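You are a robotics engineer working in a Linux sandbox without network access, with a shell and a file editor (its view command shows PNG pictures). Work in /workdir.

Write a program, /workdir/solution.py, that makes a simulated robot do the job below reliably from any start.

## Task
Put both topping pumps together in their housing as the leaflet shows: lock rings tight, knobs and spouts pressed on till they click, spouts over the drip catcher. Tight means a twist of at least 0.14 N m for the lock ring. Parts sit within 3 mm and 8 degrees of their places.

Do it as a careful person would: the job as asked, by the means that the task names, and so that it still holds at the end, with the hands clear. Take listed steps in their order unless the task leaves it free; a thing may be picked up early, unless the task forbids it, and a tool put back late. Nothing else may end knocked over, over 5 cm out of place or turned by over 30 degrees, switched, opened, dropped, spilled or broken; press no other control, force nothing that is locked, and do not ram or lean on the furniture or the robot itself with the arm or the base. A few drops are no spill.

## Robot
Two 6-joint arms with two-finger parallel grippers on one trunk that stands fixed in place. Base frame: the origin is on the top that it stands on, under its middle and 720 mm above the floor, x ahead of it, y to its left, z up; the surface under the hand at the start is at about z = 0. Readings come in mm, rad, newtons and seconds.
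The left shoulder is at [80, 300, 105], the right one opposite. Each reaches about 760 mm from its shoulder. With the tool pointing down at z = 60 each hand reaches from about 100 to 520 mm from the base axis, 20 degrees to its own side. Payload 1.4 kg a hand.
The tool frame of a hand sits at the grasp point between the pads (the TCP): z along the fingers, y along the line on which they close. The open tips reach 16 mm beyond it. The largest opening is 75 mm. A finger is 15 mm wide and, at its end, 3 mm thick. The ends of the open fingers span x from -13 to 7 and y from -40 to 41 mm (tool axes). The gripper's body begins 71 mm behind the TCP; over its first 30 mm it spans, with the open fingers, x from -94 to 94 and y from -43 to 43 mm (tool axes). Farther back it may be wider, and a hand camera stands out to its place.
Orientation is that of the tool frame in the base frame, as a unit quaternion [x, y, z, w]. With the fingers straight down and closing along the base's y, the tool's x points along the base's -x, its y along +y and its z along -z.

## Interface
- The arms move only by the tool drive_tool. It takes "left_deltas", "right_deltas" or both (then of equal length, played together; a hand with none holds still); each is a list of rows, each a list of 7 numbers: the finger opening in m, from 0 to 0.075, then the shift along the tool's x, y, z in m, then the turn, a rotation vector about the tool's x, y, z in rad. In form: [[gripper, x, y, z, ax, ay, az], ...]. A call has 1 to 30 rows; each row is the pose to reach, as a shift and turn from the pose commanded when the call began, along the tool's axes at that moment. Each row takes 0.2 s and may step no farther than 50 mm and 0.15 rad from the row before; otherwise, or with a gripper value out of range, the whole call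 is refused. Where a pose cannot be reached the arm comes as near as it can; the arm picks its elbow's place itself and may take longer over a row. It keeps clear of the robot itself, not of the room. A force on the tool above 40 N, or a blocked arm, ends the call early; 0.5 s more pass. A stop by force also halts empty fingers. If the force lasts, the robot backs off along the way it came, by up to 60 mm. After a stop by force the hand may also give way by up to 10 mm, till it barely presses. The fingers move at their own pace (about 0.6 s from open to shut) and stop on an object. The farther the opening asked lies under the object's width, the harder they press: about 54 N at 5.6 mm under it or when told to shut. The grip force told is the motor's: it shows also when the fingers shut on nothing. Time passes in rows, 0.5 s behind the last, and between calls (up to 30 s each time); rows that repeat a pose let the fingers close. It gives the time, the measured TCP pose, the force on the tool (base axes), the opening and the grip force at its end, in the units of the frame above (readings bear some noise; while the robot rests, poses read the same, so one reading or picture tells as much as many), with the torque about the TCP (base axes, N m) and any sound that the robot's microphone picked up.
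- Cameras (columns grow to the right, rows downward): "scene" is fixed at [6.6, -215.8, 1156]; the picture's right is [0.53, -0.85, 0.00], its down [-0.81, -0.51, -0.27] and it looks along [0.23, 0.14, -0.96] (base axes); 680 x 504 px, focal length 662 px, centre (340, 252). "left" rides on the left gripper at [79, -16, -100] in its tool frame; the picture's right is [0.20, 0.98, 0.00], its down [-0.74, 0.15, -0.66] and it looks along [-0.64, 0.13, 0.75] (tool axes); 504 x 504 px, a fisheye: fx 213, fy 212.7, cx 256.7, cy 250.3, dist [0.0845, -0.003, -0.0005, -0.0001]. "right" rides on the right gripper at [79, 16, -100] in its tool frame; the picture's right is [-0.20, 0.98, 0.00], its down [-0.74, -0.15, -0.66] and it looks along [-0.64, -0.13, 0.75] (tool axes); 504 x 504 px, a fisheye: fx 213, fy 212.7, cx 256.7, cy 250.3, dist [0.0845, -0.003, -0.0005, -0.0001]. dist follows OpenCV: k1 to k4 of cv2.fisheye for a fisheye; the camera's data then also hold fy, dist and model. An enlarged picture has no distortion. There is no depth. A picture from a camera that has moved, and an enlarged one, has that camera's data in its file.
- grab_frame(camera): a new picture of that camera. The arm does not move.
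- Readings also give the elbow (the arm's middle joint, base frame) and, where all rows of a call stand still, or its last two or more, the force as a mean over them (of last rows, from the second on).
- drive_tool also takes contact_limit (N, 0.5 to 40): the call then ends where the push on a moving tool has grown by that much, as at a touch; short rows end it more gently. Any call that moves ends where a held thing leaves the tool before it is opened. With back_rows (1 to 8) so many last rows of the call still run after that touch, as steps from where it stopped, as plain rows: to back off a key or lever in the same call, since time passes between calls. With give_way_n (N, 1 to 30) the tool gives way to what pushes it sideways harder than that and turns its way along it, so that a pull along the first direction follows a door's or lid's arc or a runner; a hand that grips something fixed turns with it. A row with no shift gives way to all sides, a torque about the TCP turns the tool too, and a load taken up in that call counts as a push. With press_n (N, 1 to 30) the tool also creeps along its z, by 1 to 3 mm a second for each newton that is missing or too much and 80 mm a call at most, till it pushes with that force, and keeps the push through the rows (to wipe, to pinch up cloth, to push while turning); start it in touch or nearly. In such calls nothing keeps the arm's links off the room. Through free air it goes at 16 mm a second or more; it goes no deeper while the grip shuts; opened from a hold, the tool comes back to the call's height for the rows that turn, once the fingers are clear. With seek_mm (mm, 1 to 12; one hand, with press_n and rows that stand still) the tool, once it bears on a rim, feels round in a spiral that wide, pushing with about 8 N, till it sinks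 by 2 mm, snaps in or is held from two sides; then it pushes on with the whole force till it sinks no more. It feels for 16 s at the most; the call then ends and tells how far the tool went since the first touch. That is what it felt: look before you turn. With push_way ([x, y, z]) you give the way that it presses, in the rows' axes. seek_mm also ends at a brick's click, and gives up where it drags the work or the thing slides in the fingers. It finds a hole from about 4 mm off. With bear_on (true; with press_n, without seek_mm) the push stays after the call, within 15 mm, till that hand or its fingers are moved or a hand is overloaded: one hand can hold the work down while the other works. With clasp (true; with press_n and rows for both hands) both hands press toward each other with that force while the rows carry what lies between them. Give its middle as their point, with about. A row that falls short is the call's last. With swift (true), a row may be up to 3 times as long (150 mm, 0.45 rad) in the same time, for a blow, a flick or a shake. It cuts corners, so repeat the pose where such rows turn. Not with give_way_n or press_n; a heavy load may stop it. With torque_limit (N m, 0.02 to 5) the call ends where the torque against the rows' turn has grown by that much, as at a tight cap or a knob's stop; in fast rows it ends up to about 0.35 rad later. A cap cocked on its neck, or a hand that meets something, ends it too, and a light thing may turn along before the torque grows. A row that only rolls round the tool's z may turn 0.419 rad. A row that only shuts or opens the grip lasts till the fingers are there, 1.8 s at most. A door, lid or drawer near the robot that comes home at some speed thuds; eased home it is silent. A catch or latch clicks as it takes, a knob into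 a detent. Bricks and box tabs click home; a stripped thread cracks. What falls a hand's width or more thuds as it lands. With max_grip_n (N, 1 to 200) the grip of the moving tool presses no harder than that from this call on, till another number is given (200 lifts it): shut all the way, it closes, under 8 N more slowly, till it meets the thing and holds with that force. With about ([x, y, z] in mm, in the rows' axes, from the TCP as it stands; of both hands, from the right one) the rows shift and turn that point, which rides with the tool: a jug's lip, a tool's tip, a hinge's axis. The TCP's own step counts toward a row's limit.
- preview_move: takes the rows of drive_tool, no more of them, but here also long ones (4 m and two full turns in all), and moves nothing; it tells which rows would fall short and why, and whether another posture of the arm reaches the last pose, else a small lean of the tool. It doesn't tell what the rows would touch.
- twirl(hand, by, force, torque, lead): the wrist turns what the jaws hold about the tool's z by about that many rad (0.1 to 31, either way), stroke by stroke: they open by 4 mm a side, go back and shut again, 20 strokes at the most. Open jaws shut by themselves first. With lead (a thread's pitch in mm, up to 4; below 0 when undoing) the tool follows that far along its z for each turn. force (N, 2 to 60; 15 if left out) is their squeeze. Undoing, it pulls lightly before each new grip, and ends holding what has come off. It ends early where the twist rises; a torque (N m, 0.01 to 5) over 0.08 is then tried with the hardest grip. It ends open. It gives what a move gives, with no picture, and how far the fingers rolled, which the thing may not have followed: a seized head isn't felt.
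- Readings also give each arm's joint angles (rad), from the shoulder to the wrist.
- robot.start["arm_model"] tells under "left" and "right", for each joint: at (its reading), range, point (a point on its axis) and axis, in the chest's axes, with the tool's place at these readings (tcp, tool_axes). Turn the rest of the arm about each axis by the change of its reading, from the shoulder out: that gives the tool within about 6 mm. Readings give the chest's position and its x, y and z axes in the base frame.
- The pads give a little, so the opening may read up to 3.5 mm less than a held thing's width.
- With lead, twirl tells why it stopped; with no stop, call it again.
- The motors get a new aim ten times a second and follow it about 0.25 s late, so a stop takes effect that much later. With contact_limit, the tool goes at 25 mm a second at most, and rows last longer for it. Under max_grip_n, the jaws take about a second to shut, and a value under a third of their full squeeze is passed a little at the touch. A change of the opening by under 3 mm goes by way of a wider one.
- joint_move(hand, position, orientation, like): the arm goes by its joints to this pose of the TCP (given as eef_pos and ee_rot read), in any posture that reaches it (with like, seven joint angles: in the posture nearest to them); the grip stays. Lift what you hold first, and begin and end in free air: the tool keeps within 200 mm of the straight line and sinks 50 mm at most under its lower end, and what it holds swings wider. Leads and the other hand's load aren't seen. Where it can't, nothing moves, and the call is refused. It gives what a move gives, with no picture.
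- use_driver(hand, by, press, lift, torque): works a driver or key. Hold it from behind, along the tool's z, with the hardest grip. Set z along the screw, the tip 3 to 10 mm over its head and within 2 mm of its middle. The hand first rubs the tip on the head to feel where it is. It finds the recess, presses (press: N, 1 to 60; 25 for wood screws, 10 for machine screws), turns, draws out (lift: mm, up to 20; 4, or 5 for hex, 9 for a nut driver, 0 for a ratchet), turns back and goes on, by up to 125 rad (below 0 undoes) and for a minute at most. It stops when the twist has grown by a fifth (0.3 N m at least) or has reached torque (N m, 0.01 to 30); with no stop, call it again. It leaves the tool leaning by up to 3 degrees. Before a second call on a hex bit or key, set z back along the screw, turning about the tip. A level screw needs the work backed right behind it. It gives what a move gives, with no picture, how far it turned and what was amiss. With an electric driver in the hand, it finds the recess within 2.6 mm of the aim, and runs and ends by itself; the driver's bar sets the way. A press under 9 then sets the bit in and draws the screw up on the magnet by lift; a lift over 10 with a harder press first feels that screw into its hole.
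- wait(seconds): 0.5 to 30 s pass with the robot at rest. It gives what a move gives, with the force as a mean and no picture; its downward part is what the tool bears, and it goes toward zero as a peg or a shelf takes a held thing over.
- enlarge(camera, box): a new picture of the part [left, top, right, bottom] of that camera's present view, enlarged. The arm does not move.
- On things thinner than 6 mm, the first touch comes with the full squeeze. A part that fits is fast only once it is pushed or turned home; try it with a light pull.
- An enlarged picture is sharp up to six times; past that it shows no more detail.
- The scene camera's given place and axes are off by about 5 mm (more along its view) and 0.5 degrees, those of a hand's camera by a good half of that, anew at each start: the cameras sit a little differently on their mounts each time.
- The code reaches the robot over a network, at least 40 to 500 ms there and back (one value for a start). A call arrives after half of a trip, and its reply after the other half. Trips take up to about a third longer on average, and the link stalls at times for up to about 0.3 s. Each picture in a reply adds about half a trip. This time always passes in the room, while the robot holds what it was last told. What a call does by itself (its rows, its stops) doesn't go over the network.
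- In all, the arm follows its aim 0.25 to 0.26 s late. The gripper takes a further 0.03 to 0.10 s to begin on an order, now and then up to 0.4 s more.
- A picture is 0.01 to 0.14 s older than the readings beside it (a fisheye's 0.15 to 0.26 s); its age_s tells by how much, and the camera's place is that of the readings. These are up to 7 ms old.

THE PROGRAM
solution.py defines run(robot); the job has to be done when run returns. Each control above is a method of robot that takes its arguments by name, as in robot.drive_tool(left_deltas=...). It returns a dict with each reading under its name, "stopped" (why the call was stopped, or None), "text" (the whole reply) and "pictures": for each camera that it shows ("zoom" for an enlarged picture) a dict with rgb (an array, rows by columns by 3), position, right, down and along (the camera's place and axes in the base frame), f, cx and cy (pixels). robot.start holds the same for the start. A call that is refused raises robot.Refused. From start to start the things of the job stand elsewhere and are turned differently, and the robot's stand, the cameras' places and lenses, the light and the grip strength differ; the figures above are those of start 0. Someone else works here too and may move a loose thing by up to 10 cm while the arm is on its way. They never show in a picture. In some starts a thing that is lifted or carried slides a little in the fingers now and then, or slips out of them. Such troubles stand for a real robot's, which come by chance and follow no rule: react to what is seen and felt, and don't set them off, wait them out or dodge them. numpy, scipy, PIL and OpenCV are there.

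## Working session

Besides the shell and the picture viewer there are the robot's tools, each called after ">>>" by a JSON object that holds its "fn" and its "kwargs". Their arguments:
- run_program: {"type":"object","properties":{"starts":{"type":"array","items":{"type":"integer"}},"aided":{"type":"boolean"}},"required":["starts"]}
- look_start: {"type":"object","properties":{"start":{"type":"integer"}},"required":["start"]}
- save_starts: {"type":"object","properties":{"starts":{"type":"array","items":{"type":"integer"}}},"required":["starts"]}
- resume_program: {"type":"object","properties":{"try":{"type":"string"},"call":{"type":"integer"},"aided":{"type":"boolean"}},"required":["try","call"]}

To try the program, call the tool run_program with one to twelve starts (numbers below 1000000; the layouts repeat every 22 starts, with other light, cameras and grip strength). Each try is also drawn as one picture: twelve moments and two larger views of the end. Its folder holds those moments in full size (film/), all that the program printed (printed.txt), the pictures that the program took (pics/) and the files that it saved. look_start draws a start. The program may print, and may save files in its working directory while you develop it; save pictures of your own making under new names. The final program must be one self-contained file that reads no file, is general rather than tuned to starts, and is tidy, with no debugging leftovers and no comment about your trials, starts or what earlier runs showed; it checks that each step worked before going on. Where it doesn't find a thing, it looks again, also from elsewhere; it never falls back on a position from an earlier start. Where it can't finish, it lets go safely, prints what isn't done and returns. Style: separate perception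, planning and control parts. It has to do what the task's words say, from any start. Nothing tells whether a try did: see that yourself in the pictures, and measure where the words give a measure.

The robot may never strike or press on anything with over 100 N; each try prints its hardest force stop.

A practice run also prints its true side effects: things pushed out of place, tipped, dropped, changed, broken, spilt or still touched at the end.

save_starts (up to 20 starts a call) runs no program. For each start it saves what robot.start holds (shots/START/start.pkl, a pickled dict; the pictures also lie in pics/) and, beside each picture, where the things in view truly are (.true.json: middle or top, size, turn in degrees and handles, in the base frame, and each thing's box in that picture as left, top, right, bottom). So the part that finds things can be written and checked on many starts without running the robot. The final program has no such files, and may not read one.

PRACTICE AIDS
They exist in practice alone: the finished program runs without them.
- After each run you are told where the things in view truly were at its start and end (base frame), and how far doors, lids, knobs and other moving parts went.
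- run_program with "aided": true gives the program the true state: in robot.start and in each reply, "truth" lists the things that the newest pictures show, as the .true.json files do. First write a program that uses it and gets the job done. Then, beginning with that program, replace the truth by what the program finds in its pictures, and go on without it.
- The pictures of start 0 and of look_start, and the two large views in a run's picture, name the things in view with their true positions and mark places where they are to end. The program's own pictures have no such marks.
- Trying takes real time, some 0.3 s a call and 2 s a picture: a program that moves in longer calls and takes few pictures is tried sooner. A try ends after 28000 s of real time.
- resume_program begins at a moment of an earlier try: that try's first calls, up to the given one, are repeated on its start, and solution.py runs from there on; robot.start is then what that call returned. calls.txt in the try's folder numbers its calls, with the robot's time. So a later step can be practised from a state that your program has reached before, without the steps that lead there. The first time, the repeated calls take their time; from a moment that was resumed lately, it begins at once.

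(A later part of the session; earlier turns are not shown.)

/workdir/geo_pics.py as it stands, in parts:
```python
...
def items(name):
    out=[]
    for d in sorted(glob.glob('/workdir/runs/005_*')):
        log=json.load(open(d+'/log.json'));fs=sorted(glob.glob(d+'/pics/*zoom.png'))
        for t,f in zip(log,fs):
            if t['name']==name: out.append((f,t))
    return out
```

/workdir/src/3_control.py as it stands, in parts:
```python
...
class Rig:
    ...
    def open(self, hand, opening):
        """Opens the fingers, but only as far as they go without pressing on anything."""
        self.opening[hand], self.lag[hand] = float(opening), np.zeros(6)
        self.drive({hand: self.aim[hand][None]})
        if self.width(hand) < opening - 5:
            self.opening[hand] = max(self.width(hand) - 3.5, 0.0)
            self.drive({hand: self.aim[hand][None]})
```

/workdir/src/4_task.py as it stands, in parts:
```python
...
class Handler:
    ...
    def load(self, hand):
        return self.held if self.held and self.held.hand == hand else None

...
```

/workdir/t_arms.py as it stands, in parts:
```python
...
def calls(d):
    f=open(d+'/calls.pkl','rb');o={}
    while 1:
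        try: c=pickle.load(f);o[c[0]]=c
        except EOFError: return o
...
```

```bash
cd /workdir; sed -n 910,1012p runs/032_start199/log.txt | cut -c1-260
```

```text
 634 1039.2    . r 5  [ 296.9 -232.3  163.1] F [-1.6  0.5 -0.7] T [0.0, -0.02, -0.01] w 35.3  
 634 1039.2   look right [ 299.5 -181.   140. ]
 637 1039.2   seen ['s26', 'l24', 'r36'] spring [ 3.7  2.7 -0. ] 1/0 
 637 1039.2   check_seat spout 1 _
 637 1039.2   check_seat body 1 _
 637 1039.2 make_move
 637 1039.2  plan <spout left from [306. 310.   8.] to [211. -70. 257.] w17.0 g[10.8 -0.  16.2] gz[-0.9  0.   0.5] tilt 25/74> 2.4s
 637 1039.2  post_watcher left _ [210.7 -70.  301.9]
 637 1039.2   travel right [ 0.7 -0.4  1.2  1.4 -0.2  1.3]
 638 1047.9    . r 17  [203.8 -88.1 400.2] F [ 0.1  0.3 -0.4] T [0.03, 0.0, 0.0] w 35.3  
 638 1047.9  take <spout left from [306. 310.   8.] to [211. -70. 257.] w17.0 g[10.8 -0.  16.2] gz[-0.9  0.   0.5] tilt 25/74>
 638 1047.9   approach <spout left from [306. 310.   8.] to [211. -70. 257.] w17.0 g[10.8 -0.  16.2] gz[-0.9  0.   0.5] tilt 25/74>
 638 1047.9    travel left [-0.2 -0.2  2.2  0.9 -0.4 -1. ]
 639 1052.9     . l 21  [302.8 268.4  67.4] F [ 1.6 -2.1  1.2] T [0.0, 0.05, 0.04] w 44.2  
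 639 1052.9    look left _
 640 1052.9    seen ['l8'] spring [ 3.7  2.7 -0. ] 1/0 
 641 1055.3    . l 6  [318.2 287.1  17.5] F [ 0.2 -0.4  0.3] T [-0.02, 0.0, 0.04] w 44.2  
 641 1055.3    look left
 642 1055.3    seen ['l6'] spring [ 3.7  2.7 -0. ] 1/0 
 643 1057.1   . l 1 {'max_grip_n': 54} [317.8 287.3  17.1] F [ 0.7 -0.8  0.6] T [0.07, 0.03, 0.01] w 15.4  
 644 1058.9   . l 5  [316.9 288.1  59.8] F [-0.4 -0.6 -0.8] T [-0.02, -0.04, 0.01] w 15.4  
 644 1058.9  hand_over <spout left from [306. 310.   8.] to [211. -70. 257.] w17.0 g[10.8 -0.  16.2] gz[-0.9  0.   0.5] tilt 25/74>
 644 1058.9   travel left [-1.2 -0.5  2.3  0.   0.3  1.5]
 645 1065.6    . l 30  [232.8 -43.7 232. ] F [ 0.6  0.6 -0.6] T [-0.04, 0.0, 0.0] w 15.4  
 646 1067.4    . l 5  [197.5 -64.3 258.3] F [ 0.9 -0.7 -0.1] T [0.06, 0.04, 0.04] w 15.4  
 646 1067.4   look left [210.7 -70.  256.9]
 649 1067.4   seen ['s24', 'r25', 'l22'] *spout [0.5 0.5 1.4] 92/92; spring [ 3.7  2.7 -0. ] 1/0 ev 1.5
 649 1067.4   take <spout right from [193. -92. 286.] to [211. -70. 257.] w12.0 g[ -2.4 -25.7  57.8] gz[ 0.2  0.6 -0.8] tilt 60/74>
 649 1067.4    approach <spout right from [193. -92. 286.] to [211. -70. 257.] w12.0 g[ -2.4 -25.7  57.8] gz[ 0.2  0.6 -0.8] tilt 60/74>
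 649 1067.4     travel right [ 0.7 -0.8  1.8  1.1 -0.3  0.2]
 650 1073.1      . r 16  [ 143.4 -146.7  318. ] F [ 0.1 -0.3  0.5] T [-0.01, 0.01, 0.0] w 39.2  
 650 1073.1     look right _
 651 1073.1     seen ['r46'] *spout [0.5 0.3 1.4] 92/92; spring [ 3.7  2.7 -0. ] 1/0 ev 0.0
 651 1073.1     look right [193.1 -92.3 286.4]
 655 1073.1     seen ['s25', 'l4', 'r16', 'r46'] *spout [0.3 0.5 1.4] 92/92; spring [ 3.7  2.7 -0. ] 1/0 ev 1.4
 656 1077.8     . r 6  [ 164.2 -102.5  289.6] F [ 0.  -0.4  0.7] T [-0.01, 0.01, 0.0] w 39.2  
 656 1077.8     look right
 657 1077.8     seen ['r36'] *spout [0.3 0.5 1.4] 92/92; spring [ 3.7  2.6 -0. ] 1/0 ev 0.0
 658 1079.8    . r 1 {'max_grip_n': 54} [ 165.2 -102.8  289.3] F [ 0.  -0.   0.5] T [0.04, 0.02, 0.01] w 10.8  
 659 1080.9    . l 1  [196.9 -64.2 258.1] F [ 0.2 -0.5 -0. ] T [0.08, 0.05, 0.01] w 34.8  
 660 1082.9    . l 6  [191.5 -11.7 274.1] F [-0.6 -1.7  0.7] T [0.0, 0.0, 0.04] w 34.8  
 660 1082.9 -> make_move False
 660 1082.9 make_move
 660 1082.9  plan <spout right from [193. -92. 286.] to [300. -77. 117.] w10.8 g[ -2.7 -26.6  59. ] gz[ 0.2  0.6 -0.8] tilt 60/40> 1.6s
 660 1082.9  post_watcher right _ [299.6 -77.  140. ]
 660 1082.9   travel left [-0.6 -0.4  2.1  0.3  0.3  0.4]
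 661 1087.9    . l 13  [336.4  66.8 228.8] F [-0.4  0.2  1.1] T [-0.01, 0.01, 0.0] w 34.8  
 661 1087.9  put_in spout <spout right from [193. -92. 286.] to [300. -77. 117.] w10.8 g[ -2.7 -26.6  59. ] gz[ 0.2  0.6 -0.8] tilt 60/40> -1
 661 1087.9   travel right [ 1.3 -0.   1.8  1.4  0.7 -1.9]
 662 1094.7    . r 30  [266.8 -71.1 211.4] F [ 0.  -1.1  0.1] T [0.03, 0.03, -0.01] w 10.8  
 663 1095.7    . r 1  [266.9 -71.2 211.4] F [ 0.4 -0.5 -0. ] T [0.04, 0.03, 0.01] w 10.8  
 663 1095.7   insert <spout right from [193. -92. 286.] to [300. -77. 117.] w10.8 g[ -2.7 -26.6  59. ] gz[ 0.2  0.6 -0.8] tilt 60/40> 19.0 0 0
 663 1095.7    lower <spout right from [193. -92. 286.] to [300. -77. 117.] w10.8 g[ -2.7 -26.6  59. ] gz[ 0.2  0.6 -0.8] tilt 60/40> 19.0 0 _
 663 1095.7     align <spout right from [193. -92. 286.] to [300. -77. 117.] w10.8 g[ -2.7 -26.6  59. ] gz[ 0.2  0.6 -0.8] tilt 60/40> 19.0
 663 1095.7      look right [299.6 -77.  140. ]
 667 1095.7      seen ['s18', 'l28', 'r22', 'r39'] *spout [-0.6  2.   0.9] 1/1; spring [ 3.7  2.7 -0. ] 1/0 ev 1.5
 668 1099.5      . r 4  [267.3 -71.6 193.3] F [-0.2 -0.2 -0.3] T [-0.01, -0.01, -0.01] w 10.8  
 668 1099.5      look right [299.6 -77.  140. ]
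 672 1099.5      seen ['s16', 'l20', 'r20', 'r40'] *spout [-1.5  1.8  1.6] 2/0; spring [ 3.6  2.7 -0. ] 1/0 ev 2.0
 673 1104.0     . r 8  [270.7 -71.5 182.6] F [-1.1  0.3  3.7] T [-0.08, 0.0, -0.01] w 10.8  
 674 1110.9     . r 1 {'press_n': 5, 'seek_mm': 5, 'push_way': [-0.630852124728373, -0.25640080567632195, 0.7323142928922176]} [274.1 -70.7 173. ] F [-1.2  0.   5.2] T [-0.02, -0.05, -0.02] w 10.8 stopped in row 1 (right hand): it sank and bears again, or is h
 674 1110.9    -> lower 0.4386694896806773
 674 1110.9   press_home <spout right from [269. -76. 166.] to [300. -77. 117.] w10.8 g[ -2.7 -26.6  59. ] gz[ 0.2  0.6 -0.8] tilt 38/41>
 675 1112.0    . r 2  [273.4 -70.4 172. ] F [-0.1  0.3 -0.3] T [-0.02, -0.07, -0.03] w 10.8  
 675 1112.0    back_off right
 676 1114.0     . r 6  [275.1 -70.8 224. ] F [ 0.2 -0.1  0.2] T [0.0, -0.03, -0.01] w 10.8  
 676 1114.0    SETBACK it didn't click
 676 1114.0   look right [299.7 -77.  140. ]
 679 1114.0   seen ['s17', 'l28', 'r42'] *spout [0.4 1.  2.3] 6/6; spring [ 3.5  2.3 -0. ] 1/0 ev 1.2
 679 1114.0   check_seat body -1 _
 679 1114.0 recover
 679 1114.0 make_move
 679 1114.0  plan <spout right from [281. -75. 196.] to [300. -77. 117.] w10.8 g[ -1.3 -27.7  57.6] gz[ 0.2  0.6 -0.8] tilt 46/40> 1.6s
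 679 1114.0  post_watcher right _ [299.6 -77.  140. ]
 679 1114.0   travel left [-0.6 -0.4  2.1  0.3  0.3  0.4]
 679 1114.0  put_in spout <spout right from [281. -75. 196.] to [300. -77. 117.] w10.8 g[ -1.3 -27.7  57.6] gz[ 0.2  0.6 -0.8] tilt 46/40> -1
 679 1114.0   travel right [ 1.3 -0.   1.8  1.4  0.7 -1.9]
 680 1119.0    . r 4  [265.1 -72.4 211.9] F [-0.8  0.3  0.1] T [0.03, -0.02, 0.02] w 10.8  
 680 1119.0   insert <spout right from [281. -75. 196.] to [300. -77. 117.] w10.8 g[ -1.3 -27.7  57.6] gz[ 0.2  0.6 -0.8] tilt 46/40> 19.0 0 0
 680 1119.0    lower <spout right from [281. -75. 196.] to [300. -77. 117.] w10.8 g[ -1.3 -27.7  57.6] gz[ 0.2  0.6 -0.8] tilt 46/40> 19.0 0 _
 680 1119.0     align <spout right from [281. -75. 196.] to [300. -77. 117.] w10.8 g[ -1.3 -27.7  57.6] gz[ 0.2  0.6 -0.8] tilt 46/40> 19.0
 680 1119.0      look right [299.6 -77.  140. ]
 684 1119.0      seen ['s17', 'l27', 'r23', 'r40'] *spout [-1.3  2.3  3. ] 3/1; spring [ 3.5  2.4 -0. ] 1/0 ev 1.6
 685 1122.9      . r 4  [266.4 -73.4 189.9] F [ 1.1  1.8 -0.1] T [-0.01, 0.0, 0.01] w 10.8  
 685 1122.9      look right [299.5 -77.1 140. ]
 689 1122.9      seen ['s15', 'l22', 'r24', 'r44'] *spout [-1.2  2.5  3. ] 1/1; spring [ 3.5  2.4 -0. ] 1/0 ev 1.7
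 690 1127.3     . r 7  [268.8 -73.2 182.6] F [-0.2  0.8  2.1] T [-0.04, -0.04, -0.03] w 10.8  
 691 1134.7     . r 1 {'press_n': 5, 'seek_mm': 5, 'push_way': [-0.6365568313197761, -0.2530871625538359, 0.7285206164897284]} [273.1 -74.4 173.3] F [-1.1 -0.2  5.4] T [-0.01, -0.04, 0.01] w 10.8 stopped in row 1 (right hand): it sank and bears again, or is he
 691 1134.7    -> lower 1.7374541968777066
 691 1134.7   press_home <spout right from [270. -77. 163.] to [299. -77. 117.] w10.8 g[ -1.3 -27.7  57.6] gz[ 0.2  0.6 -0.8] tilt 39/41>
 692 1135.8    . r 2  [272.4 -74.2 172.1] F [-0.1 -0.3 -0.1] T [-0.02, -0.02, 0.03] w 10.8  
 692 1135.8    back_off right
 693 1137.8     . r 6  [274.3 -74.6 225.3] F [-1.   0.1 -0.2] T [0.01, -0.05, 0.02] w 10.8  
 693 1137.8    SETBACK it didn't click
 693 1137.8   look right [299.5 -77.2 140. ]
 696 1137.8   seen ['s15', 'l25', 'r43'] *spout [0.1 1.9 1.1] 4/6; spring [ 3.5  2.7 -0. ] 1/0; plunger [ 2.6 -1.7  0.1] 0/0 ev 1.2
 696 1137.8   check_seat body -1 _
 696 1137.8 recover
 696 1137.8 make_move
 696 1137.8  plan <spout right from [280. -78. 197.] to [299. -77. 117.] w10.8 g[ -1.3 -27.9  58.3] gz[ 0.2  0.6 -0.7] tilt 46/41> 2.4s
 696 1137.8  post_watcher right _ [299.5 -77.1 139.9]
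 696 1137.8   travel left [-0.6 -0.4  2.1  0.3  0.3  0.4]
 696 1137.8  put_in spout <spout right from [280. -78. 197.] to [299. -77. 117.] w10.8 g[ -1.3 -27.9  58.3] gz[ 0.2  0.6 -0.7] tilt 46/41> -1
```

```bash
cd /workdir; cat src/4_task.py
```

```text
# ======================================================================================================
# TASK
# ======================================================================================================

ASIDE = [-1.5, 0.0, 1.0, 1.45, 0.0, 0.0]
SURVEY = [[-0.07, -0.01, 1.77, 1.16, -0.61, 1.78], [-1.15, -0.2, 1.86, 1.09, -0.43, 1.75],
          [-1.64, -0.44, 2.12, 1.41, -0.74, 1.26], [-1.6, -0.41, 1.96, 1.47, -0.25, 1.79],
          [0.75, -0.43, 1.84, 1.46, 0.02, 1.52], [0.36, 0.4, 1.13, 1.32, 0.33, -1.24],
          [0.82, -0.19, 1.81, 1.36, 0.46, -1.55], [-0.2, 0.09, 1.71, 1.18, 0.52, -1.74],
          [-1.03, -0.46, 1.92, 1.47, 0.22, -1.47]]
ASIDES = (0j, 0j, 1.8 + 0j, -0.9 + 1.6j, -0.9 - 1.6j, -3 + 0j, 1.5 + 2.6j, 1.5 - 2.6j)
CAUGHT = 4.5      # a part that stays this far over its aim has caught on something
HEADROOM = 20.0   # a small part arrives this much higher, as it may have sunk in the fingers on the way


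class Handler:
    """Looking, taking and letting go."""

    def __init__(self, robot):
        self.rig = Rig(robot)
        self.world = World({hand: self.rig.mount(hand) for hand in HANDS})
        self.random = np.random.default_rng(1)

    @property
    def held(self):
        return next((thing for thing in self.world.things if thing.hand), None)

    def load(self, hand):
        return self.held if self.held and self.held.hand == hand else None

    def weight(self, hand):
        return HANDLING[self.held.kind].weight if self.load(hand) else 0.0

    def tool(self, hand):
        return self.world.cameras[hand].links(self.rig.joints(hand))[-1]

    def space(self, hand):
        return Space(self.world, hand, [self.rig.joints(OTHER[hand])])

    def joints_for(self, hand, tools):
        joints = self.world.cameras[hand].solve(tools)
        if (joint_room(hand, joints) < -0.02).any():
            raise Setback("the place is out of reach")
        return joints

    # ---- Moving

    def travel(self, hand, goal):
        """Goes to a posture round all that is in the way. Tells whether there was a way."""
        start, load = self.rig.joints(hand), self.load(hand)
        if abs(goal - start).max() < 0.02:
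            return True
        space, opening = self.space(hand), load.width if load else self.rig.opening[hand]
        path = space.path(start, goal, opening, load, self.random)
        if path is None:
            return False
        path = divided(path, 12)
        speeds = np.interp(space.clearance(path[1:], opening, load), [4, 15, space.FAR], [60, 100, 200 if load else 240])
        try:
            self.rig.move({hand: path[1:]}, speeds, self.weight(hand))
        except Setback:
            if not self.rig.slipped:
                self.turn_back(hand, path)
            raise
        return True

    def turn_back(self, hand, path):
        """Goes a little way back along a path on which something stopped the hand, and looks what is there."""
        spot, behind = self.tool(hand)[:3, 3], path[:max(1, self.progress(hand, path))][::-1]
        near = norm(tool_pose(hand, behind)[:, :3, 3] - spot, axis=1) < 50
        if load := self.load(hand):
            load.failed_grasps += (inv(load.in_hand),)
        self.rig.move({hand: behind[:1 + np.cumprod(near).sum()]}, 60, self.weight(hand))
        self.look(hand, spot)

    def progress(self, hand, joints):
        """Which of these postures the hand has."""
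        return norm(joints - self.rig.joints(hand), axis=1).argmin()

    def travel_to(self, hand, tool):
        """Travels to a tool pose, sending the other arm aside if it is in the way."""
        goal, other = self.joints_for(hand, tool), OTHER[hand]
        apart = least_gap(self.space(hand).balls(goal, FULL_OPENING, self.load(hand)),
                          self.space(other).balls(self.rig.joints(other), FULL_OPENING))
        if (apart > 20 or self.load(other)) and self.travel(hand, goal):
            return
        if not (self.travel(other, mirrored(other, ASIDE)) and self.travel(hand, goal)):
            if load := self.load(hand):
                load.failed_grasps += (inv(load.in_hand),)
            raise Setback("there is no clear way")

    def reach(self, hand, *tools, speed=80, free=True):
        """Goes through tool poses in straight lines."""
        line = [self.tool(hand)]
        for tool in tools:
            line += list(nudged(line[-1], np.outer(np.arange(1, 9) / 8, step_between(line[-1], tool))))
        self.rig.move({hand: self.joints_for(hand, np.array(line[1:]))}, speed, self.weight(hand), free)

    def back_off(self, hand, lifting=True):
        """Leaves along the fingers, or lifts a held part, as far as the arm can."""
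        tool, ways = self.tool(hand), np.linspace(0, STAND_OFF, 9)
        tools = shift(z=ways) @ tool if lifting and self.load(hand) else tool @ shift(z=-ways)
        joints = self.world.cameras[hand].solve(tools)
        joints = joints[:1 + np.cumprod(joint_room(hand, joints[1:]) > 0).sum()]
        gaps = self.space(hand).clearance(joints, self.rig.width(hand), self.load(hand))
        gaps = gaps[np.cumprod(gaps > min(0, gaps[0]) - 2) > 0]
        if farthest := np.argmax(gaps.clip(None, 12) + 0.1 * np.arange(len(gaps))):
            self.reach(hand, tools[farthest])

    # ---- Looking

    def view(self, camera, box=None):
        picture = self.rig.picture(camera, box)
        if camera == "scene":
            return self.world.add_view(camera, picture)
        opening = None if self.rig.opening[camera] < 15 else self.rig.width(camera)
        return self.world.add_view(camera, picture, self.rig.joints(camera), opening)

    def close_up(self, camera, point):
        """A list with an enlarged view of a point, if the camera has it in sight."""
        if camera == "scene":
            pose = camera_pose(self.rig.robot.start["pictures"][camera])
        else:
            pose = self.tool(camera) @ self.world.cameras[camera].mount
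        box = self.rig.box_around(camera, carry(inv(pose), point[None])[0], 270)
        return [self.view(camera, box)] if box else []

    def look(self, hand, point=None, closely=False):
        """Takes the hand's view and, of a point, enlarged views with the other cameras, and updates the world."""
        self.world.remember(keep=5)
        cameras = [] if point is None else ["scene", OTHER[hand], hand][:2 + closely]
        views = [view for camera in cameras for view in self.close_up(camera, point)] + [self.view(hand)]
        self.world.adjust()
        if part := self.held:
            tool = self.tool(part.hand)
            guesses = [(tool @ grip, gripped(tool, grip)) for grip in slips(tool, part.in_hand)]
            part.evidence = self.world.follow(part, views, guesses).sum()
            part.in_hand = inv(tool) @ part.pose
        if self.world.revise(views):
            self.world.adjust()
        return views

    def scan(self):
        """The scene camera's view of the table, in enlarged tiles."""
        picture = self.rig.robot.start["pictures"]["scene"]
        table = np.mgrid[-40:621:60, -800:641:60, 0:101:100].reshape(3, -1).T
        pixels = pixels_of(picture, carry(inv(camera_pose(picture)), table))
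        size = np.array(picture["rgb"].shape[1::-1])
        corners = [size * (x, y) for x in (0, 0.32, 0.64) for y in (0, 0.32, 0.64)]
        return [self.view("scene", np.r_[corner, corner + 0.36 * size].astype(int).tolist()) for corner in corners
                if (abs(pixels - corner - 0.18 * size) < 0.16 * size).all(1).any()]

    def survey(self):
        """Finds the things and calibrates the arms, from postures above everything on the table."""
        world, rig = self.world, self.rig
        rig.move({hand: [np.r_[rig.joints(hand)[0], 0.1, 1.1, 1.45, 0, rig.joints(hand)[5]], mirrored(hand, ASIDE)]
                  for hand in HANDS}, 200)
        world.discover(self.scan())
        world.adjust()
        for posture in SURVEY:
            rig.move({hand: [mirrored(hand, posture)] for hand in HANDS}, 220)
            for hand in HANDS:
                self.view(hand)
            world.adjust()
            world.discover(world.views, [kind for kind, shape in SHAPES.items() if shape.flat])
        for _ in range(2):
            for view in world.views:
                world.register(view)
            world.adjust(4)
            for thing in list(world.things):
                world.forget(thing)
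            world.discover(world.views)
            world.adjust(4)

    def inspect(self, point):
        """Looks at a point with a free hand, from a new side."""
        postures, free = {hand: self.rig.joints(hand) for hand in HANDS}, [hand for hand in HANDS if not self.load(hand)]
        for hand, goal in plan_looks(self.world, postures, free, point, self.random):
            if self.travel(hand, goal):
                return self.look(hand, point, closely=True)
        return []

    def search(self, kind, hints):
        """Looks for a missing thing: where there are hints first, then all over the table. Tells whether it was found."""
        grid = np.mgrid[80:541:230, -690:571:210, 10:11].reshape(3, -1).T
        points, known = [*hints, *hints, None, *self.random.permutation(grid), None], len(self.world.all(kind))
        while points and len(self.world.all(kind)) == known:
            point = points.pop(0)
            if self.scan() if point is None else self.inspect(point):
                self.world.discover([view for view in self.world.views if view.number >= self.world.last_loss])
                fresh = [spot for spot in self.world.hints(kind) if all(norm(spot - hint) > 70 for hint in hints)]
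                hints, points = hints + fresh[:1], fresh[:1] * 2 + points
        return len(self.world.all(kind)) > known

    def post_watcher(self, hand, tools, point, anew=False):
        """Sets the other hand where it sees a point and leaves room for this one's tool poses."""
        other = OTHER[hand]
        postures = [self.rig.joints(hand), *self.joints_for(hand, np.array(tools))]
        choices = plan_watch(self.world, other, self.rig.joints(other), postures, point, self.random, anew)
        any(self.travel(other, goal) for goal in [*choices, mirrored(other, ASIDE)])

    # ---- Taking and letting go

    def approach(self, move):
        """Brings the open fingers round a part, by sight."""
        part, hand, planned = move.part, move.hand, move.take
        part.failed_takes += (planned,)   # until it has worked
        self.rig.opening[hand] = Space(self.world, hand).roomiest_opening(planned, move.grasp["width"])
        self.travel_to(hand, planned @ shift(z=-STAND_OFF))
        unseen = all(support_for(part, self.look(hand, point, closely=True)) < 0.4 for point in (None, part.middle))
        if unseen and not (part.fitted or part.hand):
            if all(support_for(part, self.inspect(part.middle)) < 0.4 for _ in range(2)):
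                self.world.forget(part)
                self.search(part.kind, [part.middle])
            raise Setback(f"the {part.kind} wasn't seen where it had been")
        for nearness in (2, 4, 5):
            if not close_to(move.take, planned, 7, 0.15):
                part.failed_takes = part.failed_takes[:-1]
                raise Setback(f"the {part.kind} doesn't lie as planned")
            self.reach(hand, move.take @ shift(z=0.8 * (inv(move.take) @ self.tool(hand))[Z, 3]), move.take)
            if not close_to(self.tool(hand), move.take, 6, 0.1):
                break
            self.look(hand)
            if close_to(self.tool(hand), move.take, nearness, 0.025 * nearness):
                return
        self.back_off(hand)
        self.disturbed(part, hand)
        raise Setback(f"the fingers didn't get round the {part.kind}")

    def disturbed(self, part, hand):
        """Looks anew for a part that the fingers may have pushed."""
        self.world.remember()
        self.world.loosen(part, spread=part.belief and ADRIFT)
        self.look(hand, part.middle)

    def take(self, move):
        part, hand, width = move.part, move.hand, move.grasp["width"]
        self.approach(move)
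        self.world.remember()
        opening = self.rig.opening[hand]
        if not max(0.4, width - 5) < self.rig.grip(hand, HANDLING[part.kind].squeeze) < width + 5.5:
            self.rig.open(hand, opening)
            self.back_off(hand)
            self.disturbed(part, hand)
            raise Setback(f"the fingers missed the {part.kind}")
        if giver := part.hand:
            self.rig.open(giver, opening_for(self.rig.width(giver) + 8))
        self.world.loosen(part)
        part.failed_takes = ()
        amiss = to_step(inv(self.tool(hand)) @ move.take) * [1, 0, 1, 0, 1, 0]   # the pads set the rest right
        part.hand, part.in_hand, part.width = hand, to_pose(amiss) @ inv(move.grasp["pose"]), self.rig.width(hand)
        if giver:
            self.reach(giver, self.tool(giver) @ shift(z=-STAND_OFF))
        elif part.lift:
            x, y, z = way_out(part)
            part.origins = (Place(shift(x, y) @ part.pose, cost=15),) if part.lift == LIFT else part.origins
            self.reach(hand, *shift(x, y, [0, z]) @ self.tool(hand))
            part.lift = LIFT

    def let_go(self, part):
        hand = part.hand
        self.world.remember()
        self.rig.relax(hand)
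        part.pose, part.hand = self.tool(hand) @ part.in_hand, None
        self.rig.open(hand, Space(self.world, hand).roomiest_opening(self.tool(hand), part.width + 1))
        self.world.loosen(part)

    def look_at_load(self, move):
        """Looks at the held part over its place; at a slender one from other sides too, till it is seen.

        If the opening has changed since the grip, it has moved and must be seen clearly."""
        part, hand, evidence = move.part, move.hand, 0.0
        moved = abs(self.rig.width(hand) - part.width) > 0.3
        for attempt in range(3):
            if attempt:
                self.post_watcher(hand, [move.give, self.tool(hand)], move.place.mouth, anew=True)
            self.look(hand, move.place.mouth, closely=part.shape.radius < 60)
            evidence += part.evidence
            if evidence > (1.2 if moved else 0.3) or not (HANDLING[part.kind].slender and move.place.base):
                return
        if moved:
            part.failed_grasps += 2 * (inv(part.in_hand),)
            self.back_off(hand)
            raise Setback(f"the {part.kind} isn't seen in the fingers")

    def align(self, move, height):
        """Brings the held part, by sight, right over its place."""
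        part, hand = move.part, move.hand
        for _ in range(4):
            self.look_at_load(move)
            _, room = Space(self.world, hand).clearances(self.joints_for(hand, move.give[None]), part.width)
            if room < -9 or not close_to(inv(part.in_hand), move.grasp["pose"], 6, 0.15):
                raise Setback(f"the {part.kind} slid in the fingers")
            wanted = shift(z=height) @ move.give
< truncated lines 297-444 >
...f.PATIENCE or kind == "hands" else 0):
            try:
                if upset:
                    self.recover()
                if action(*subject, daring=min(spent // 2, 3)):
                    return
                spent, upset = spent + 0.5, False
            except Setback as setback:
                print(f"{kind}: {setback}")
                spent, upset, self.setbacks = spent + 1, True, self.setbacks + 1
        raise Setback(f"too many setbacks with the {kind}")

    def set_housing(self, daring):
        """Draws the housing a little way if its tray reaches under an arm's foot. Tells whether the tray is free."""
        if not (self.world.all("housing") or self.search("housing", self.world.hints("housing"))):
            raise Setback("it wasn't found")
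        housing = self.world.all("housing")[0]
        gap, way = away_from_feet(carry(self.seat(CATCHER, 0), SHAPES["catcher"].hull))
        if gap < 9:
            housing.lift = 0.0
            self.touch_up(housing, Place(shift(*(17 - gap) * way) @ housing.pose, 0.0), None, daring)
        return gap >= 9

    def make_move(self, daring):
        """Brings a part of the first open step to its place, or nearer to it. Tells whether it is there."""
        step = next(filter(self.open_sides, STEPS))
        if self.held and self.held.kind != step.kind:
            self.put_aside(daring)
        for kind in (step.base, step.kind):
            if not [thing for thing in self.world.all(kind) if kind == step.base or not thing.fitted]:
                if not self.search(kind, self.world.hints(kind)):
                    raise Setback(f"the {kind} wasn't found")
        parts = [self.held] if self.held else [part for part in self.world.all(step.kind) if not part.fitted]
        places = {self.place(step, side): side for side in self.open_sides(step)}
        move = plan_move(self.world, parts, list(places), self.random)
        if not move:
            self.inspect(parts[self.random.integers(len(parts))].middle)
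            raise Setback("no grasp was found")
        taking = [] if self.held else [move.take @ shift(z=-STAND_OFF), move.take]
        self.post_watcher(move.hand, [*taking, move.give, shift(z=move.place.rise) @ move.give], move.place.mouth)
        if not self.held:
            self.take(move)
        if move.place in places:
            self.put_in(step, move, places[move.place])
        elif move.place.next_grasp is None:
            self.set_down(move)
        else:
            self.hand_over(move)
        return move.place in places

    def put_in(self, step, move, side):
        part, hand = move.part, move.hand
        arrivals = shift(z=move.place.rise + np.array([0, HEADROOM * (part.shape.radius < 60)])) @ move.give
        costs = Space(self.world, hand).rate([arrivals], np.full(2, part.width))
        self.travel_to(hand, arrivals[np.argmin(costs - [0, 0.8])])
        try:
            {"jar": self.slip_in, "catcher": self.slip_in, "ring": self.thread_on}.get(step.kind, self.push_in)(step, move)
        except Setback:
            self.check_seat(BODIES, side, self.look(hand, move.place.mouth))
            raise
        self.let_go(part)
        part.fitted, part.lift = True, 0.0 if step.clicks or step.kind == "ring" else move.place.rise
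        self.fitted[step.kind, side] = part
        self.world.forget(part)
        self.reckon_fitted()
        self.back_off(hand)
        views = self.look(hand, move.place.mouth)
        for checked in {step.kind: step, BODIES.kind: BODIES}.values():
            self.check_seat(checked, side, views)

    def reckon_fitted(self):
        """All that is in the housing may have shifted a little; what has just gone in is expected at its seat."""
        self.world.loosen(self.world.all("housing")[0])
        for step in STEPS:
            for side in set(step.sides) - set(self.open_sides(step)):
                part, seat = self.fitted[step.kind, side], self.seat(step, side)
                if part not in self.world.things:
                    part.pose = seat
                    self.world.admit(part)
                elif step.kind in ("jar", "body"):
                    part.pose = rigid((levelling(part.pose[:3, Z]) @ part.pose)[:3, :3], [*part.pose[:2, 3], seat[Z, 3]])
                self.world.loosen(part, spread=SEATED)

    def push_in(self, step, move):
        stops = [stop - step.drop for stop in step.stops]
        for height, depth in zip(stops, stops[1:] + [0 if step.drop or step.clicks else -1.5]):
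            self.insert(move, height, depth, step.feel_from)
        if step.clicks:
            self.press_home(move)

    def slip_in(self, step, move):
        """Lowers a part with one corner leading, and lets the housing's walls guide it."""
        hand, place, space = move.hand, move.place, Space(self.world, move.hand)
        corner, legs = LEAD_INS[step.kind]
        choices = [((x, y), share) for x in (-1, 1) for y in (-1, 1) for share in (1, 0.6, 0.35)
                   if x * place.offset[X, 3] >= 0]

        def tools(leg, signs, share):
            x, y, z, dip_x, dip_y = (np.array(leg) * [*signs, 1, *signs]).T
            pivot = place.pose @ shift(*np.multiply(corner, signs))
            return pivot @ shift(x, y, z) @ turn(X, -share * dip_y) @ turn(Y, share * dip_x) @ inv(pivot) @ move.give

        def ease(choice):
            """Where there is room, a steep dip is best; where there is none, whatever comes nearest."""
            joints = space.model.solve(tools(np.minimum(legs[0] + legs[1], [3, 3, 100, 1, 1]), *choice))
            if not (room := joint_room(hand, joints).min()) > 0:
                return -1
            room = min(room, (space.clearances(joints, move.part.width) + np.c_[[8, 3]]).min() / 150)
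            return room + choice[1] * (room > 0)

        for choice in sorted(choices, key=ease, reverse=True)[:2] * 2:
            self.align(move, place.rise)
            if ease(choice) < -0.02:
                continue
            for leg in legs:
                way = tools(leg, *choice)
                self.reach(hand, *way, speed=30, free=False)
                if self.tool(hand)[Z, 3] > way[-1, Z, 3] + CAUGHT + (place.rise - leg[-1][Z]) / 40:
                    break
            else:
                return
            self.withdraw(move, place.rise)
        move.part.failed_grasps += (inv(move.part.in_hand),)
        raise Setback("it didn't go in")

    def thread_on(self, step, move):
        """Brings a ring over the rod and onto the neck. Once there it takes the thread and must not rise again."""
        plunger = min(self.world.all("plunger"), key=lambda thing: norm(thing.middle - move.place.mouth))
        self.insert(replace(move, place=Place(shift(z=66), base=plunger)), 26, -19, feel_from=2)
        self.lower(move, step.stops[1], -1.5, feel=True)

    def press_home(self, move):
        """Presses the held part down, ever harder while it is seen to be in line, till it clicks."""
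        part, hand = move.part, move.hand
        for force in (5, 9, 14, 20, None):
            if self.rig.heard("snap", "click"):
                return
            if force != 5:
                self.look(hand, move.place.mouth)
            in_line = shift(z=self.height(move)) @ move.give
            if not close_to(self.tool(hand) @ part.in_hand, in_line @ part.in_hand, 6, 0.2):
                break
            if not force:
                self.let_go(part)   # it stays where it is, for a new grip
                self.world.loosen(part, spread=ADRIFT)
                part.lift = move.place.rise
            elif self.rig.push(hand, self.joints_for(hand, in_line), force) and not self.rig.heard("snap", "click"):
                break
        part.failed_grasps += (inv(part.in_hand),)
        self.rig.relax(hand)
        self.back_off(hand)
        raise Setback("it didn't click")

    def seat(self, step, side):
        return shift(z=-step.drop) @ self.place(step, side).pose

    def check_seat(self, step, side, views):
        """Looks whether a part sits where it should. If it is twice seen elsewhere, it counts as loose again."""
        if not (part := self.fitted.get((step.kind, side))):
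            return
        for needed in (1.0, 2.0):
            pose = self.world.astray(part, self.seat(step, side), step.play, views, needed)
            if pose is None:
                return
            if needed < 2:
                views = views + self.inspect(pose[:3, 3])
        nearby = norm((pose - self.seat(step, side))[:3, 3]) < 12 + 0.9 * part.shape.radius and lean(pose) < 0.5
        if part.lift or not nearby:
            del self.fitted[step.kind, side]
            part.fitted, part.lift = False, part.lift if nearby else LIFT
            self.world.loosen(part, pose, nearby and ADRIFT)
            for (kind, its_side), rider in self.fitted.items():
                if step is BODIES and its_side == side and kind != "jar":
                    self.world.forget(rider)
            raise Setback(f"the {part.kind} doesn't sit in its place")

    def point_spout(self, step, side, daring):
        """Looks where a spout points, and swivels it if that isn't straight over the tray."""
        spout, place = self.fitted["spout", side], replace(self.place(step, side), rise=0.0)
        self.world.remember()
        self.world.loosen(spout, spread=SWIVELLING)
        views = []
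        while len(views) < 12 and (new_views := self.inspect(spout.middle)):
            views += new_views
            guesses = [(spout.pose @ turn(Z, yaw), near_to(place.pose, SWIVELLING)) for yaw in (0, 0.5, -0.5, 1, -1)]
            if self.world.follow(spout, views, guesses)[-2:].sum() > 1.2 - 0.25 * daring:   # the marks at the nozzle
                break
        else:
            raise Setback("the spout wasn't seen well")
        if abs(step_between(spout.pose, place.pose)[3 + Z]) < 0.075 + 0.015 * daring:
            return True
        self.touch_up(spout, place, SWIVELLING, daring)
        return False

    def tighten(self, _, side, daring):
        """Screws a ring on, stroke by stroke, till a fresh grip can't turn it any more."""
        ring = self.fitted["ring", side]
        if not (stroke := plan_stroke(self.world, ring, daring)):
            raise Setback("there is no room to turn it")
        hand, arc, entry = stroke
        self.post_watcher(hand, ring.pose @ arc[::4], ring.middle)
        self.rig.opening[hand] = opening_for(RING_WIDTH)
        self.travel_to(hand, ring.pose @ arc[entry] @ shift(z=-STAND_OFF))
        self.look(hand)
        halfway = shift(z=105 + (self.fitted["body", side].pose - ring.pose)[Z, 3]) @ ring.pose
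        self.reach(hand, halfway @ arc[entry])
        joints, proofs, resisted = self.joints_for(hand, halfway @ arc), 0, ring.screwed > 0
        self.world.remember()
        self.world.loosen(ring, halfway, SCREWED)
        for _ in range(24):
            spinning = ring.screwed > 1.4 * THREAD   # then it lies on the neck without having taken the thread
            turned, resisted = self.stroke(hand, joints, TWIST, short=resisted, feel=spinning)
            ring.screwed = ring.screwed * (resisted or not spinning) + turned
            proofs = proofs + 1 if resisted and turned < 0.7 else 0
            if proofs == 2:
                if ring.screwed > 0.7 * THREAD:
                    break
                ring.screwed, proofs = max(0, ring.screwed - self.stroke(hand, joints[::-1], 1.0)[0]), 0   # cocked
        self.swing(hand, joints, entry)
        self.back_off(hand)
        if proofs < 2:
            raise Setback("it didn't get tight")
        return True

    def swing(self, hand, joints, goal):
        """Takes the open hand along an arc of postures to one of them."""
        now = self.progress(hand, joints)
        self.rig.move({hand: joints[np.linspace(now, goal, abs(now - goal) + 1).round().astype(int)]}, 240)

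    def stroke(self, hand, joints, twist, short=False, feel=False):
        """Turns a ring along an arc of postures. Gives how far the hand went, and whether the ring withstood the twist.

        A short stroke ends before fingers that slip on a tight ring could roll off it."""
        self.swing(hand, joints, 0)
        way, width = joints[:6] if short else joints, self.rig.grip(hand, 200)
        stopped = strained = False
        if abs(width - RING_WIDTH) < 6:
            if feel:
                self.rig.seek(hand, -self.tool(hand)[Z, :3])
            at_rest = self.rig.torque(hand)[Z]
            stopped = self.rig.follow({hand: way + joint_give(hand, way, -3 * UP)}, 180, rest=1, torque_limit=twist)
            strained = self.rig.torque(hand)[Z] - at_rest > 1.4 * twist or self.rig.width(hand) < width - 0.9
        empty = abs(self.rig.width(hand) - RING_WIDTH) > 6
        self.rig.relax(hand)
        self.rig.open(hand, opening_for(RING_WIDTH))
        if empty or stopped and "torque" not in stopped:
            raise Setback("the fingers missed it" if empty else stopped)
        return self.progress(hand, joints) * ARC_STEP, bool(stopped or strained)

    def recover(self):
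        """Gets the hands clear after a setback."""
        for hand in HANDS:
            for lifting in (True, False):
                self.check_load()
                if Space(self.world, hand).clearance(self.rig.joints(hand)[None], self.rig.width(hand))[0] < 8:
                    with suppress(Setback):
                        self.back_off(hand, lifting)
        self.check_load()

    def check_load(self):
        """Looks for the held part if it has slipped out of the fingers."""
        part = self.held
        if part and (self.rig.slipped or self.rig.width(part.hand) < 0.4 * part.width):
            hand, part.hand, self.rig.slipped = part.hand, None, False
            self.world.forget(part)
            self.rig.open(hand, opening_for(part.width))
            self.back_off(hand)
            self.search(part.kind, [self.tool(hand)[:3, 3] * [1, 1, 0.1]])

    def put_aside(self, daring):
        if not (move := plan_set_down(self.world, self.held, self.random, 2 * daring, as_held=daring > 1)):
            raise Setback("there is no room to set it down")
        self.set_down(move)

    def clear_hands(self, daring):
        """Sets down what is held and takes both hands away."""
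        if self.held:
            self.put_aside(daring)
        return all([self.travel(hand, mirrored(hand, ASIDE)) for hand in HANDS * 2][2:])


def run(robot):
    job = Assembly(robot)
    for stage in (job.assemble, lambda: job.persist("hands", job.clear_hands)):
        try:
            job.recover()
            stage()
        except Setback as setback:
            print(f"Stopped: {setback}.")
    undone = [("left ", "", "right ")[side + 1] + step.kind for step in STEPS for side in step.sides
              if (step.kind, side) not in job.done]
    print("Not done: " + ", ".join(undone) if undone else "Both pumps are put together.")
```

```bash
cd /workdir; sed -n 296,446p src/4_task.py
```

```text
            wanted = shift(z=height) @ move.give
            if close_to(part.pose, wanted @ part.in_hand, 3.5, 0.05):
                return
            if not close_to(self.tool(hand), wanted, 25 + HEADROOM / 2, 0.3):
                raise Setback("the place has moved")
            self.reach(hand, wanted)

    def height(self, move):
        """How far the held part is over its place."""
        return self.tool(move.hand)[Z, 3] - move.give[Z, 3]

    def lower(self, move, height, depth, aside=0j, feel=False):
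        """Lowers the held part between two heights over its place. Gives how far it fell short."""
        hand, gate = move.hand, max(depth, height - 20)
        self.align(move, height)
        self.reach(hand, *shift(aside.real, aside.imag, [height, gate]) @ move.give, speed=25, free=False)
        if feel and self.height(move) > gate + CAUGHT:
            self.rig.seek(hand, -self.tool(hand)[Z, :3])
            aside = complex(*(self.tool(hand) - move.give)[:2, 3])
        if gate > depth and self.height(move) < gate + CAUGHT:
            self.reach(hand, shift(aside.real, aside.imag, depth) @ move.give, speed=50, free=False)
        return self.height(move) - depth

    def withdraw(self, move, height):
        self.reach(move.hand, shift(z=height - self.height(move)) @ self.tool(move.hand))

    def insert(self, move, height, depth, feel_from=len(ASIDES)):
        """Lowers the held part into or onto something. Where it catches, it is tried a little aside and watched
        from elsewhere, and from a given attempt on it feels round for the hole."""
        for attempt, aside in enumerate(ASIDES):
            if self.lower(move, height, depth, aside, feel=attempt >= feel_from) < CAUGHT or self.rig.heard("snap"):
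                return
            self.withdraw(move, height)
            if attempt % 3 == 2:
                self.post_watcher(move.hand, [move.give, self.tool(move.hand)], move.place.mouth, anew=True)
        move.part.failed_grasps += (inv(move.part.in_hand),)
        raise Setback("it didn't go in")

    def set_down(self, move):
        self.travel_to(move.hand, shift(z=move.place.rise) @ move.give)
        if move.place.base:
            self.insert(move, move.place.rise, -1.5, feel_from=0)
        elif self.lower(move, move.place.rise, -1.5) > 16:
            self.back_off(move.hand)
            move.part.stopovers = ()
            raise Setback("something is in the way")
        self.let_go(move.part)
        self.back_off(move.hand)
        self.look(move.hand, move.part.middle)

    def touch_up(self, part, place, spread, daring):
        """Slides or swivels a part where it stands. The soft arm aims beyond by as much as friction holds it back."""
        if not (move := plan_touch_up(self.world, part, place, daring)):
            raise Setback("no grasp was found")
        self.post_watcher(move.hand, [move.take, move.give], part.middle)
        self.take(move)
        aim = move.give
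        try:
            for _ in range(4):
                self.reach(move.hand, aim, speed=25, free=False)
                aim = nudged(aim, step_between(self.tool(move.hand), move.give))
                if close_to(self.tool(move.hand), move.give, 5, 0.05):
                    break
        finally:
            self.let_go(part)
            self.world.loosen(part, spread=spread)
        self.back_off(move.hand)
        self.look(move.hand, part.middle)

    def hand_over(self, move):
        self.travel_to(move.hand, move.give)
        self.look(move.hand, move.place.pose[:3, 3])
        self.take(replace(move, hand=OTHER[move.hand], grasp=move.place.next_grasp, start_turn=np.eye(4)))


@dataclass
class Step:
    """One step of the leaflet."""
    kind: str
    base: str            # the kind of thing that the part goes into or onto
    seat: tuple          # its place there; x is mirrored for the left pump
    stops: tuple         # heights above that place at which it is lined up
    drop: float = 0.0    # the height at which it is let go
    sides: tuple = (-1, 1)
    clicks: bool = False
    feel_from: int = len(ASIDES)   # the first attempt that feels round; a long part would swivel in the fingers
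    play: float = 5.0    # how far aside of its place it may be seen


STEPS = [
    Step("jar", "housing", (51.7, 33, 12), (80,)),
    BODIES := Step("body", "jar", (0, 16, 14), (98, 18), feel_from=1),
    Step("ball", "body", (0, 0, 2), (126,), drop=120),
    Step("spring", "body", (0, 0, 8), (116,), drop=84, feel_from=5),
    Step("plunger", "body", (0, 0, 78), (46,), feel_from=4, play=14),
    Step("ring", "body", (0, 0, 108), (63, 14), play=10),
    Step("brown knob", "plunger", (0, 0, 74), (18,), sides=(-1,), clicks=True, feel_from=2),
    Step("red knob", "plunger", (0, 0, 74), (18,), sides=(1,), clicks=True, feel_from=2),
    SPOUTS := Step("spout", "body", (0, -54.3, 91.4), (19,), clicks=True, feel_from=0),
    CATCHER := Step("catcher", "housing", (0, -67.8, 9), (14,), sides=(0,)),
]
# The parts that go into the housing with a corner leading: that corner, and its way in legs.
# Each point: how far it is beyond its place along x, y and z, and how steeply the part dips toward it along x and y.
LEAD_INS = {
    "jar": ((0, 55), [[(-6, -6, 77, 0, 0.13), (-6, -6, 63, 0, 0.13)], [(-6, 5, 62, 0, 0.13), (-6, 5, 59, 0, 0)],
                      [(-3, 2, 45, 0, 0), (4, 0, 36, 0, 0), (4, 0, 13, 0, 0)], [(0, 0, -1.5, 0, 0)]]),
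    "catcher": ((90, 26), [[(-6, -5.5, 10, 0.04, 0.14), (-6, -5.5, 1, 0.04, 0.14)],
                           [(8, 7, 1, 0.04, 0.14), (7, 6, 0, 0.04, 0), (6, 4, -1, 0, -0.02), (0, 0, -1.5, 0, 0)]]),
}
THREAD = 4 * PI   # a ring turns this far till it is tight
TWIST = 0.2       # N m: it is tight when it withstands this twice in a row, each time with a fresh grip


class Assembly(Handler):
    """The leaflet's steps."""
    PATIENCE = 14   # setbacks for each part; for all together five times as many

    def __init__(self, robot):
        super().__init__(robot)
        self.fitted = {}   # (kind, side) -> the part
        self.setbacks = 0
        self.done = set()  # (kind, side) of those that are also tight, clicked home and turned right

    def open_sides(self, step):
        return [side for side in step.sides if (step.kind, side) not in self.fitted]

    def place(self, step, side):
        base = self.fitted.get((step.base, side)) or self.world.all(step.base)[0]
        x, y, z = step.seat
        return Place(shift(side * x, y, z + step.drop), step.stops[0] - step.drop, base)

    def assemble(self):
        self.survey()
        for kind, hints in [(kind, self.world.hints(kind)) for kind in self.world.missing()]:
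            if kind in self.world.missing():
                self.search(kind, hints)
        self.persist("housing", self.set_housing)
        for count, step in enumerate(STEPS + [SPOUTS], 1):   # the catcher passes the spouts, so they are checked again
            while any(map(self.open_sides, STEPS[:count])):
                self.persist(step.kind, self.make_move)
            for side in step.sides:
                if finish := {"ring": self.tighten, "spout": self.point_spout}.get(step.kind):
                    self.persist(step.kind, finish, step, side)
                self.done.add((step.kind, side))

    def persist(self, kind, action, *subject):
        """Repeats an action, with ever less berth, until it tells that it is through."""
        spent, upset = 0, False
        while spent < (self.PATIENCE if self.setbacks < 5 * self.PATIENCE or kind == "hands" else 0):
            try:
                if upset:
```

```bash
cd /workdir; cat src/3_control.py; python3 - <<'E'
import pickle
c=pickle.load(open('runs/032_start199/calls.pkl','rb'))
print(type(c),len(c))
for i in (672,673,674,690,691):
    x=c[i]
    print(i, type(x), [ (k if not isinstance(k,dict) else {a:(b if a!='left_deltas' else b) for a,b in k.items() if a in('text',)}) for k in (x if isinstance(x,(list,tuple)) else [x])])
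E
```

```text
# ======================================================================================================
# CONTROL
# ======================================================================================================

class Setback(Exception):
    """A step didn't go as planned; it can be planned anew."""


class Rig:
    """The calls to the robot, in joint angles as they are read."""

    def __init__(self, robot):
        self.robot, self.reading = robot, robot.start
        self.aim = {hand: self.joints(hand) for hand in HANDS}   # what the motors were last told
        self.lag = {hand: np.zeros(6) for hand in HANDS}         # how far a loaded arm stays behind that
        self.opening = dict.fromkeys(HANDS, FULL_OPENING)
        self.sounds, self.slipped = [], False                    # since the last grip

    def joints(self, hand):
        return mirrored(hand, np.delete(self.reading[f"{hand}_joint angles"], 2) - [0, 0, 0, 0, PI / 2, 0])

    def width(self, hand):
        return self.reading[f"{hand}_width"]

    def torque(self, hand):
        return self.reading[f"{hand}_ft_torque"]

    def heard(self, *sounds):
        return any(sound in heard for heard in self.sounds for sound in sounds)

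    def mount(self, hand):
        return inv(tool_pose(hand, self.joints(hand))) @ camera_pose(self.robot.start["pictures"][hand])

    def picture(self, camera, box=None):
        reply = self.robot.enlarge(camera=camera, box=box) if box else self.robot.grab_frame(camera=camera)
        return reply["pictures"]["zoom" if box else camera]

    def box_around(self, camera, point, size):
        """The part of a camera's view that shows so many mm around a point in its axes, or None."""
        picture = self.robot.start["pictures"][camera]
        if not in_picture(picture, point, 8):
            return None
        for half in range(126, 41, -2):
            centre = pixels_of(picture, point).clip(half, np.array(picture["rgb"].shape[1::-1]) - half)
            rays = rays_of(picture, centre + half * np.array([(-1, -1), (-1, 1), (1, -1), (1, 1)]))
            if np.ptp(rays[:, :2] / rays[:, 2:], axis=0).max() * point[Z] < size:
                break
        return np.r_[centre - half, centre + half].astype(int).tolist()

    def drive(self, rows, **options):
        """Takes the hands through rows of joint angles. Gives why they were stopped, or None."""
        for at in range(0, len(next(iter(rows.values()))), 30):
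            for hand, joints in rows.items():
                steps = to_step(inv(tool_pose(hand, self.aim[hand])) @ tool_pose(hand, joints[at:at + 30]))
                openings = np.full(len(steps), self.opening[hand])
                options[f"{hand}_deltas"] = np.c_[openings / 1000, steps[:, :3] / 1000, steps[:, 3:]].tolist()
            try:
                self.reading = self.robot.drive_tool(**options)
            except self.robot.Refused as refusal:
                raise Setback(f"a move was refused: {refusal}") from refusal
            stopped = self.reading["stopped"]
            self.sounds.append(str(self.reading.get("heard")))
            self.slipped |= "left the tool" in str(stopped)
            for hand, joints in rows.items():
                goal, short = joints[at:at + 30][-1], f"{hand} hand out of reach" in self.reading["text"]
                if short and not close_to(*tool_pose(hand, np.array([goal, self.joints(hand)])), 7, 0.06):
                    stopped = stopped or "the arm fell short"
                self.aim[hand] = self.joints(hand) if stopped else goal
            if stopped:
                return stopped
        return None

    def follow(self, paths, speed, rest=0, **options):
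        """Drives along paths of joint angles at so many mm a second on each leg, then rests for some rows."""
        timed = {}
        for hand, path in paths.items():
            fine = divided(np.vstack([self.aim[hand], path]), 10)
            tools = tool_pose(hand, fine)
            steps = to_step(inv(tools[:-1]) @ tools[1:])
            lengths = np.maximum(norm(steps[:, :3], axis=1), 340 * norm(steps[:, 3:], axis=1))
            timed[hand] = fine, np.r_[0, np.cumsum(lengths.reshape(-1, 10) / np.reshape(speed, (-1, 1)) + 1e-9)]
        count = int(max(times[-1] for _, times in timed.values()) / 0.2) + 2
        share = np.r_[np.arange(0.5, count - 1), count - 1, [count - 1] * rest] / (count - 1)
        return self.drive({hand: np.array([np.interp(share * times[-1], times, angles) for angles in fine.T]).T
                           for hand, (fine, times) in timed.items()}, **options)

    def move(self, paths, speed, weight=0.0, free=True):
        """Moves along paths, making up for a load's weight. Unless free, the hand may end in touch."""
        lift = {hand: joint_give(hand, np.array(path), weight * UP) for hand, path in paths.items()}
        stopped = self.follow({hand: path + lift[hand] + self.lag[hand] for hand, path in paths.items()}, speed, rest=1)
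        if stopped:
            raise Setback(stopped)
        for hand in paths if free else ():
            behind = self.aim[hand] - lift[hand][-1] - self.joints(hand)
            if weight:
                self.lag[hand] += 0.7 * (behind.clip(-0.06, 0.06) - self.lag[hand])
            else:
                self.aim[hand] = self.aim[hand] - 0.7 * behind

    def push(self, hand, joints, force, speed=40, **options):
        """Aims so that the hand, standing at these joint angles, presses straight down with this force."""
        return self.follow({hand: joints + joint_give(hand, joints, -force * UP)}, speed, rest=2, **options)

    def seek(self, hand, down):
        """Feels round for a hole under the held part; down is given in the tool's axes."""
        if not self.drive({hand: self.aim[hand][None]}, press_n=5, seek_mm=5, push_way=down.tolist()):
            self.aim[hand] = self.joints(hand)
            self.push(hand, self.aim[hand], 6, speed=6, contact_limit=0.5)   # only a stop tells where the aim is
        self.lag[hand] = np.zeros(6)

    def grip(self, hand, squeeze):
        self.opening[hand], self.slipped, self.sounds = 0.0, False, []
        self.drive({hand: self.aim[hand][None]}, max_grip_n=squeeze)
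        return self.width(hand)

    def relax(self, hand):
        """Stops pressing, so that the hand won't spring when it lets go."""
        self.lag[hand] = np.zeros(6)
        self.follow({hand: self.joints(hand)}, 80)

    def open(self, hand, opening):
        """Opens the fingers, but only as far as they go without pressing on anything."""
        self.opening[hand], self.lag[hand] = float(opening), np.zeros(6)
        self.drive({hand: self.aim[hand][None]})
        if self.width(hand) < opening - 5:
            self.opening[hand] = max(self.width(hand) - 3.5, 0.0)
            self.drive({hand: self.aim[hand][None]})
<class 'tuple'> 4Traceback (most recent call last):
  File "<stdin>", line 5, in <module>
IndexError: tuple index out of range
```

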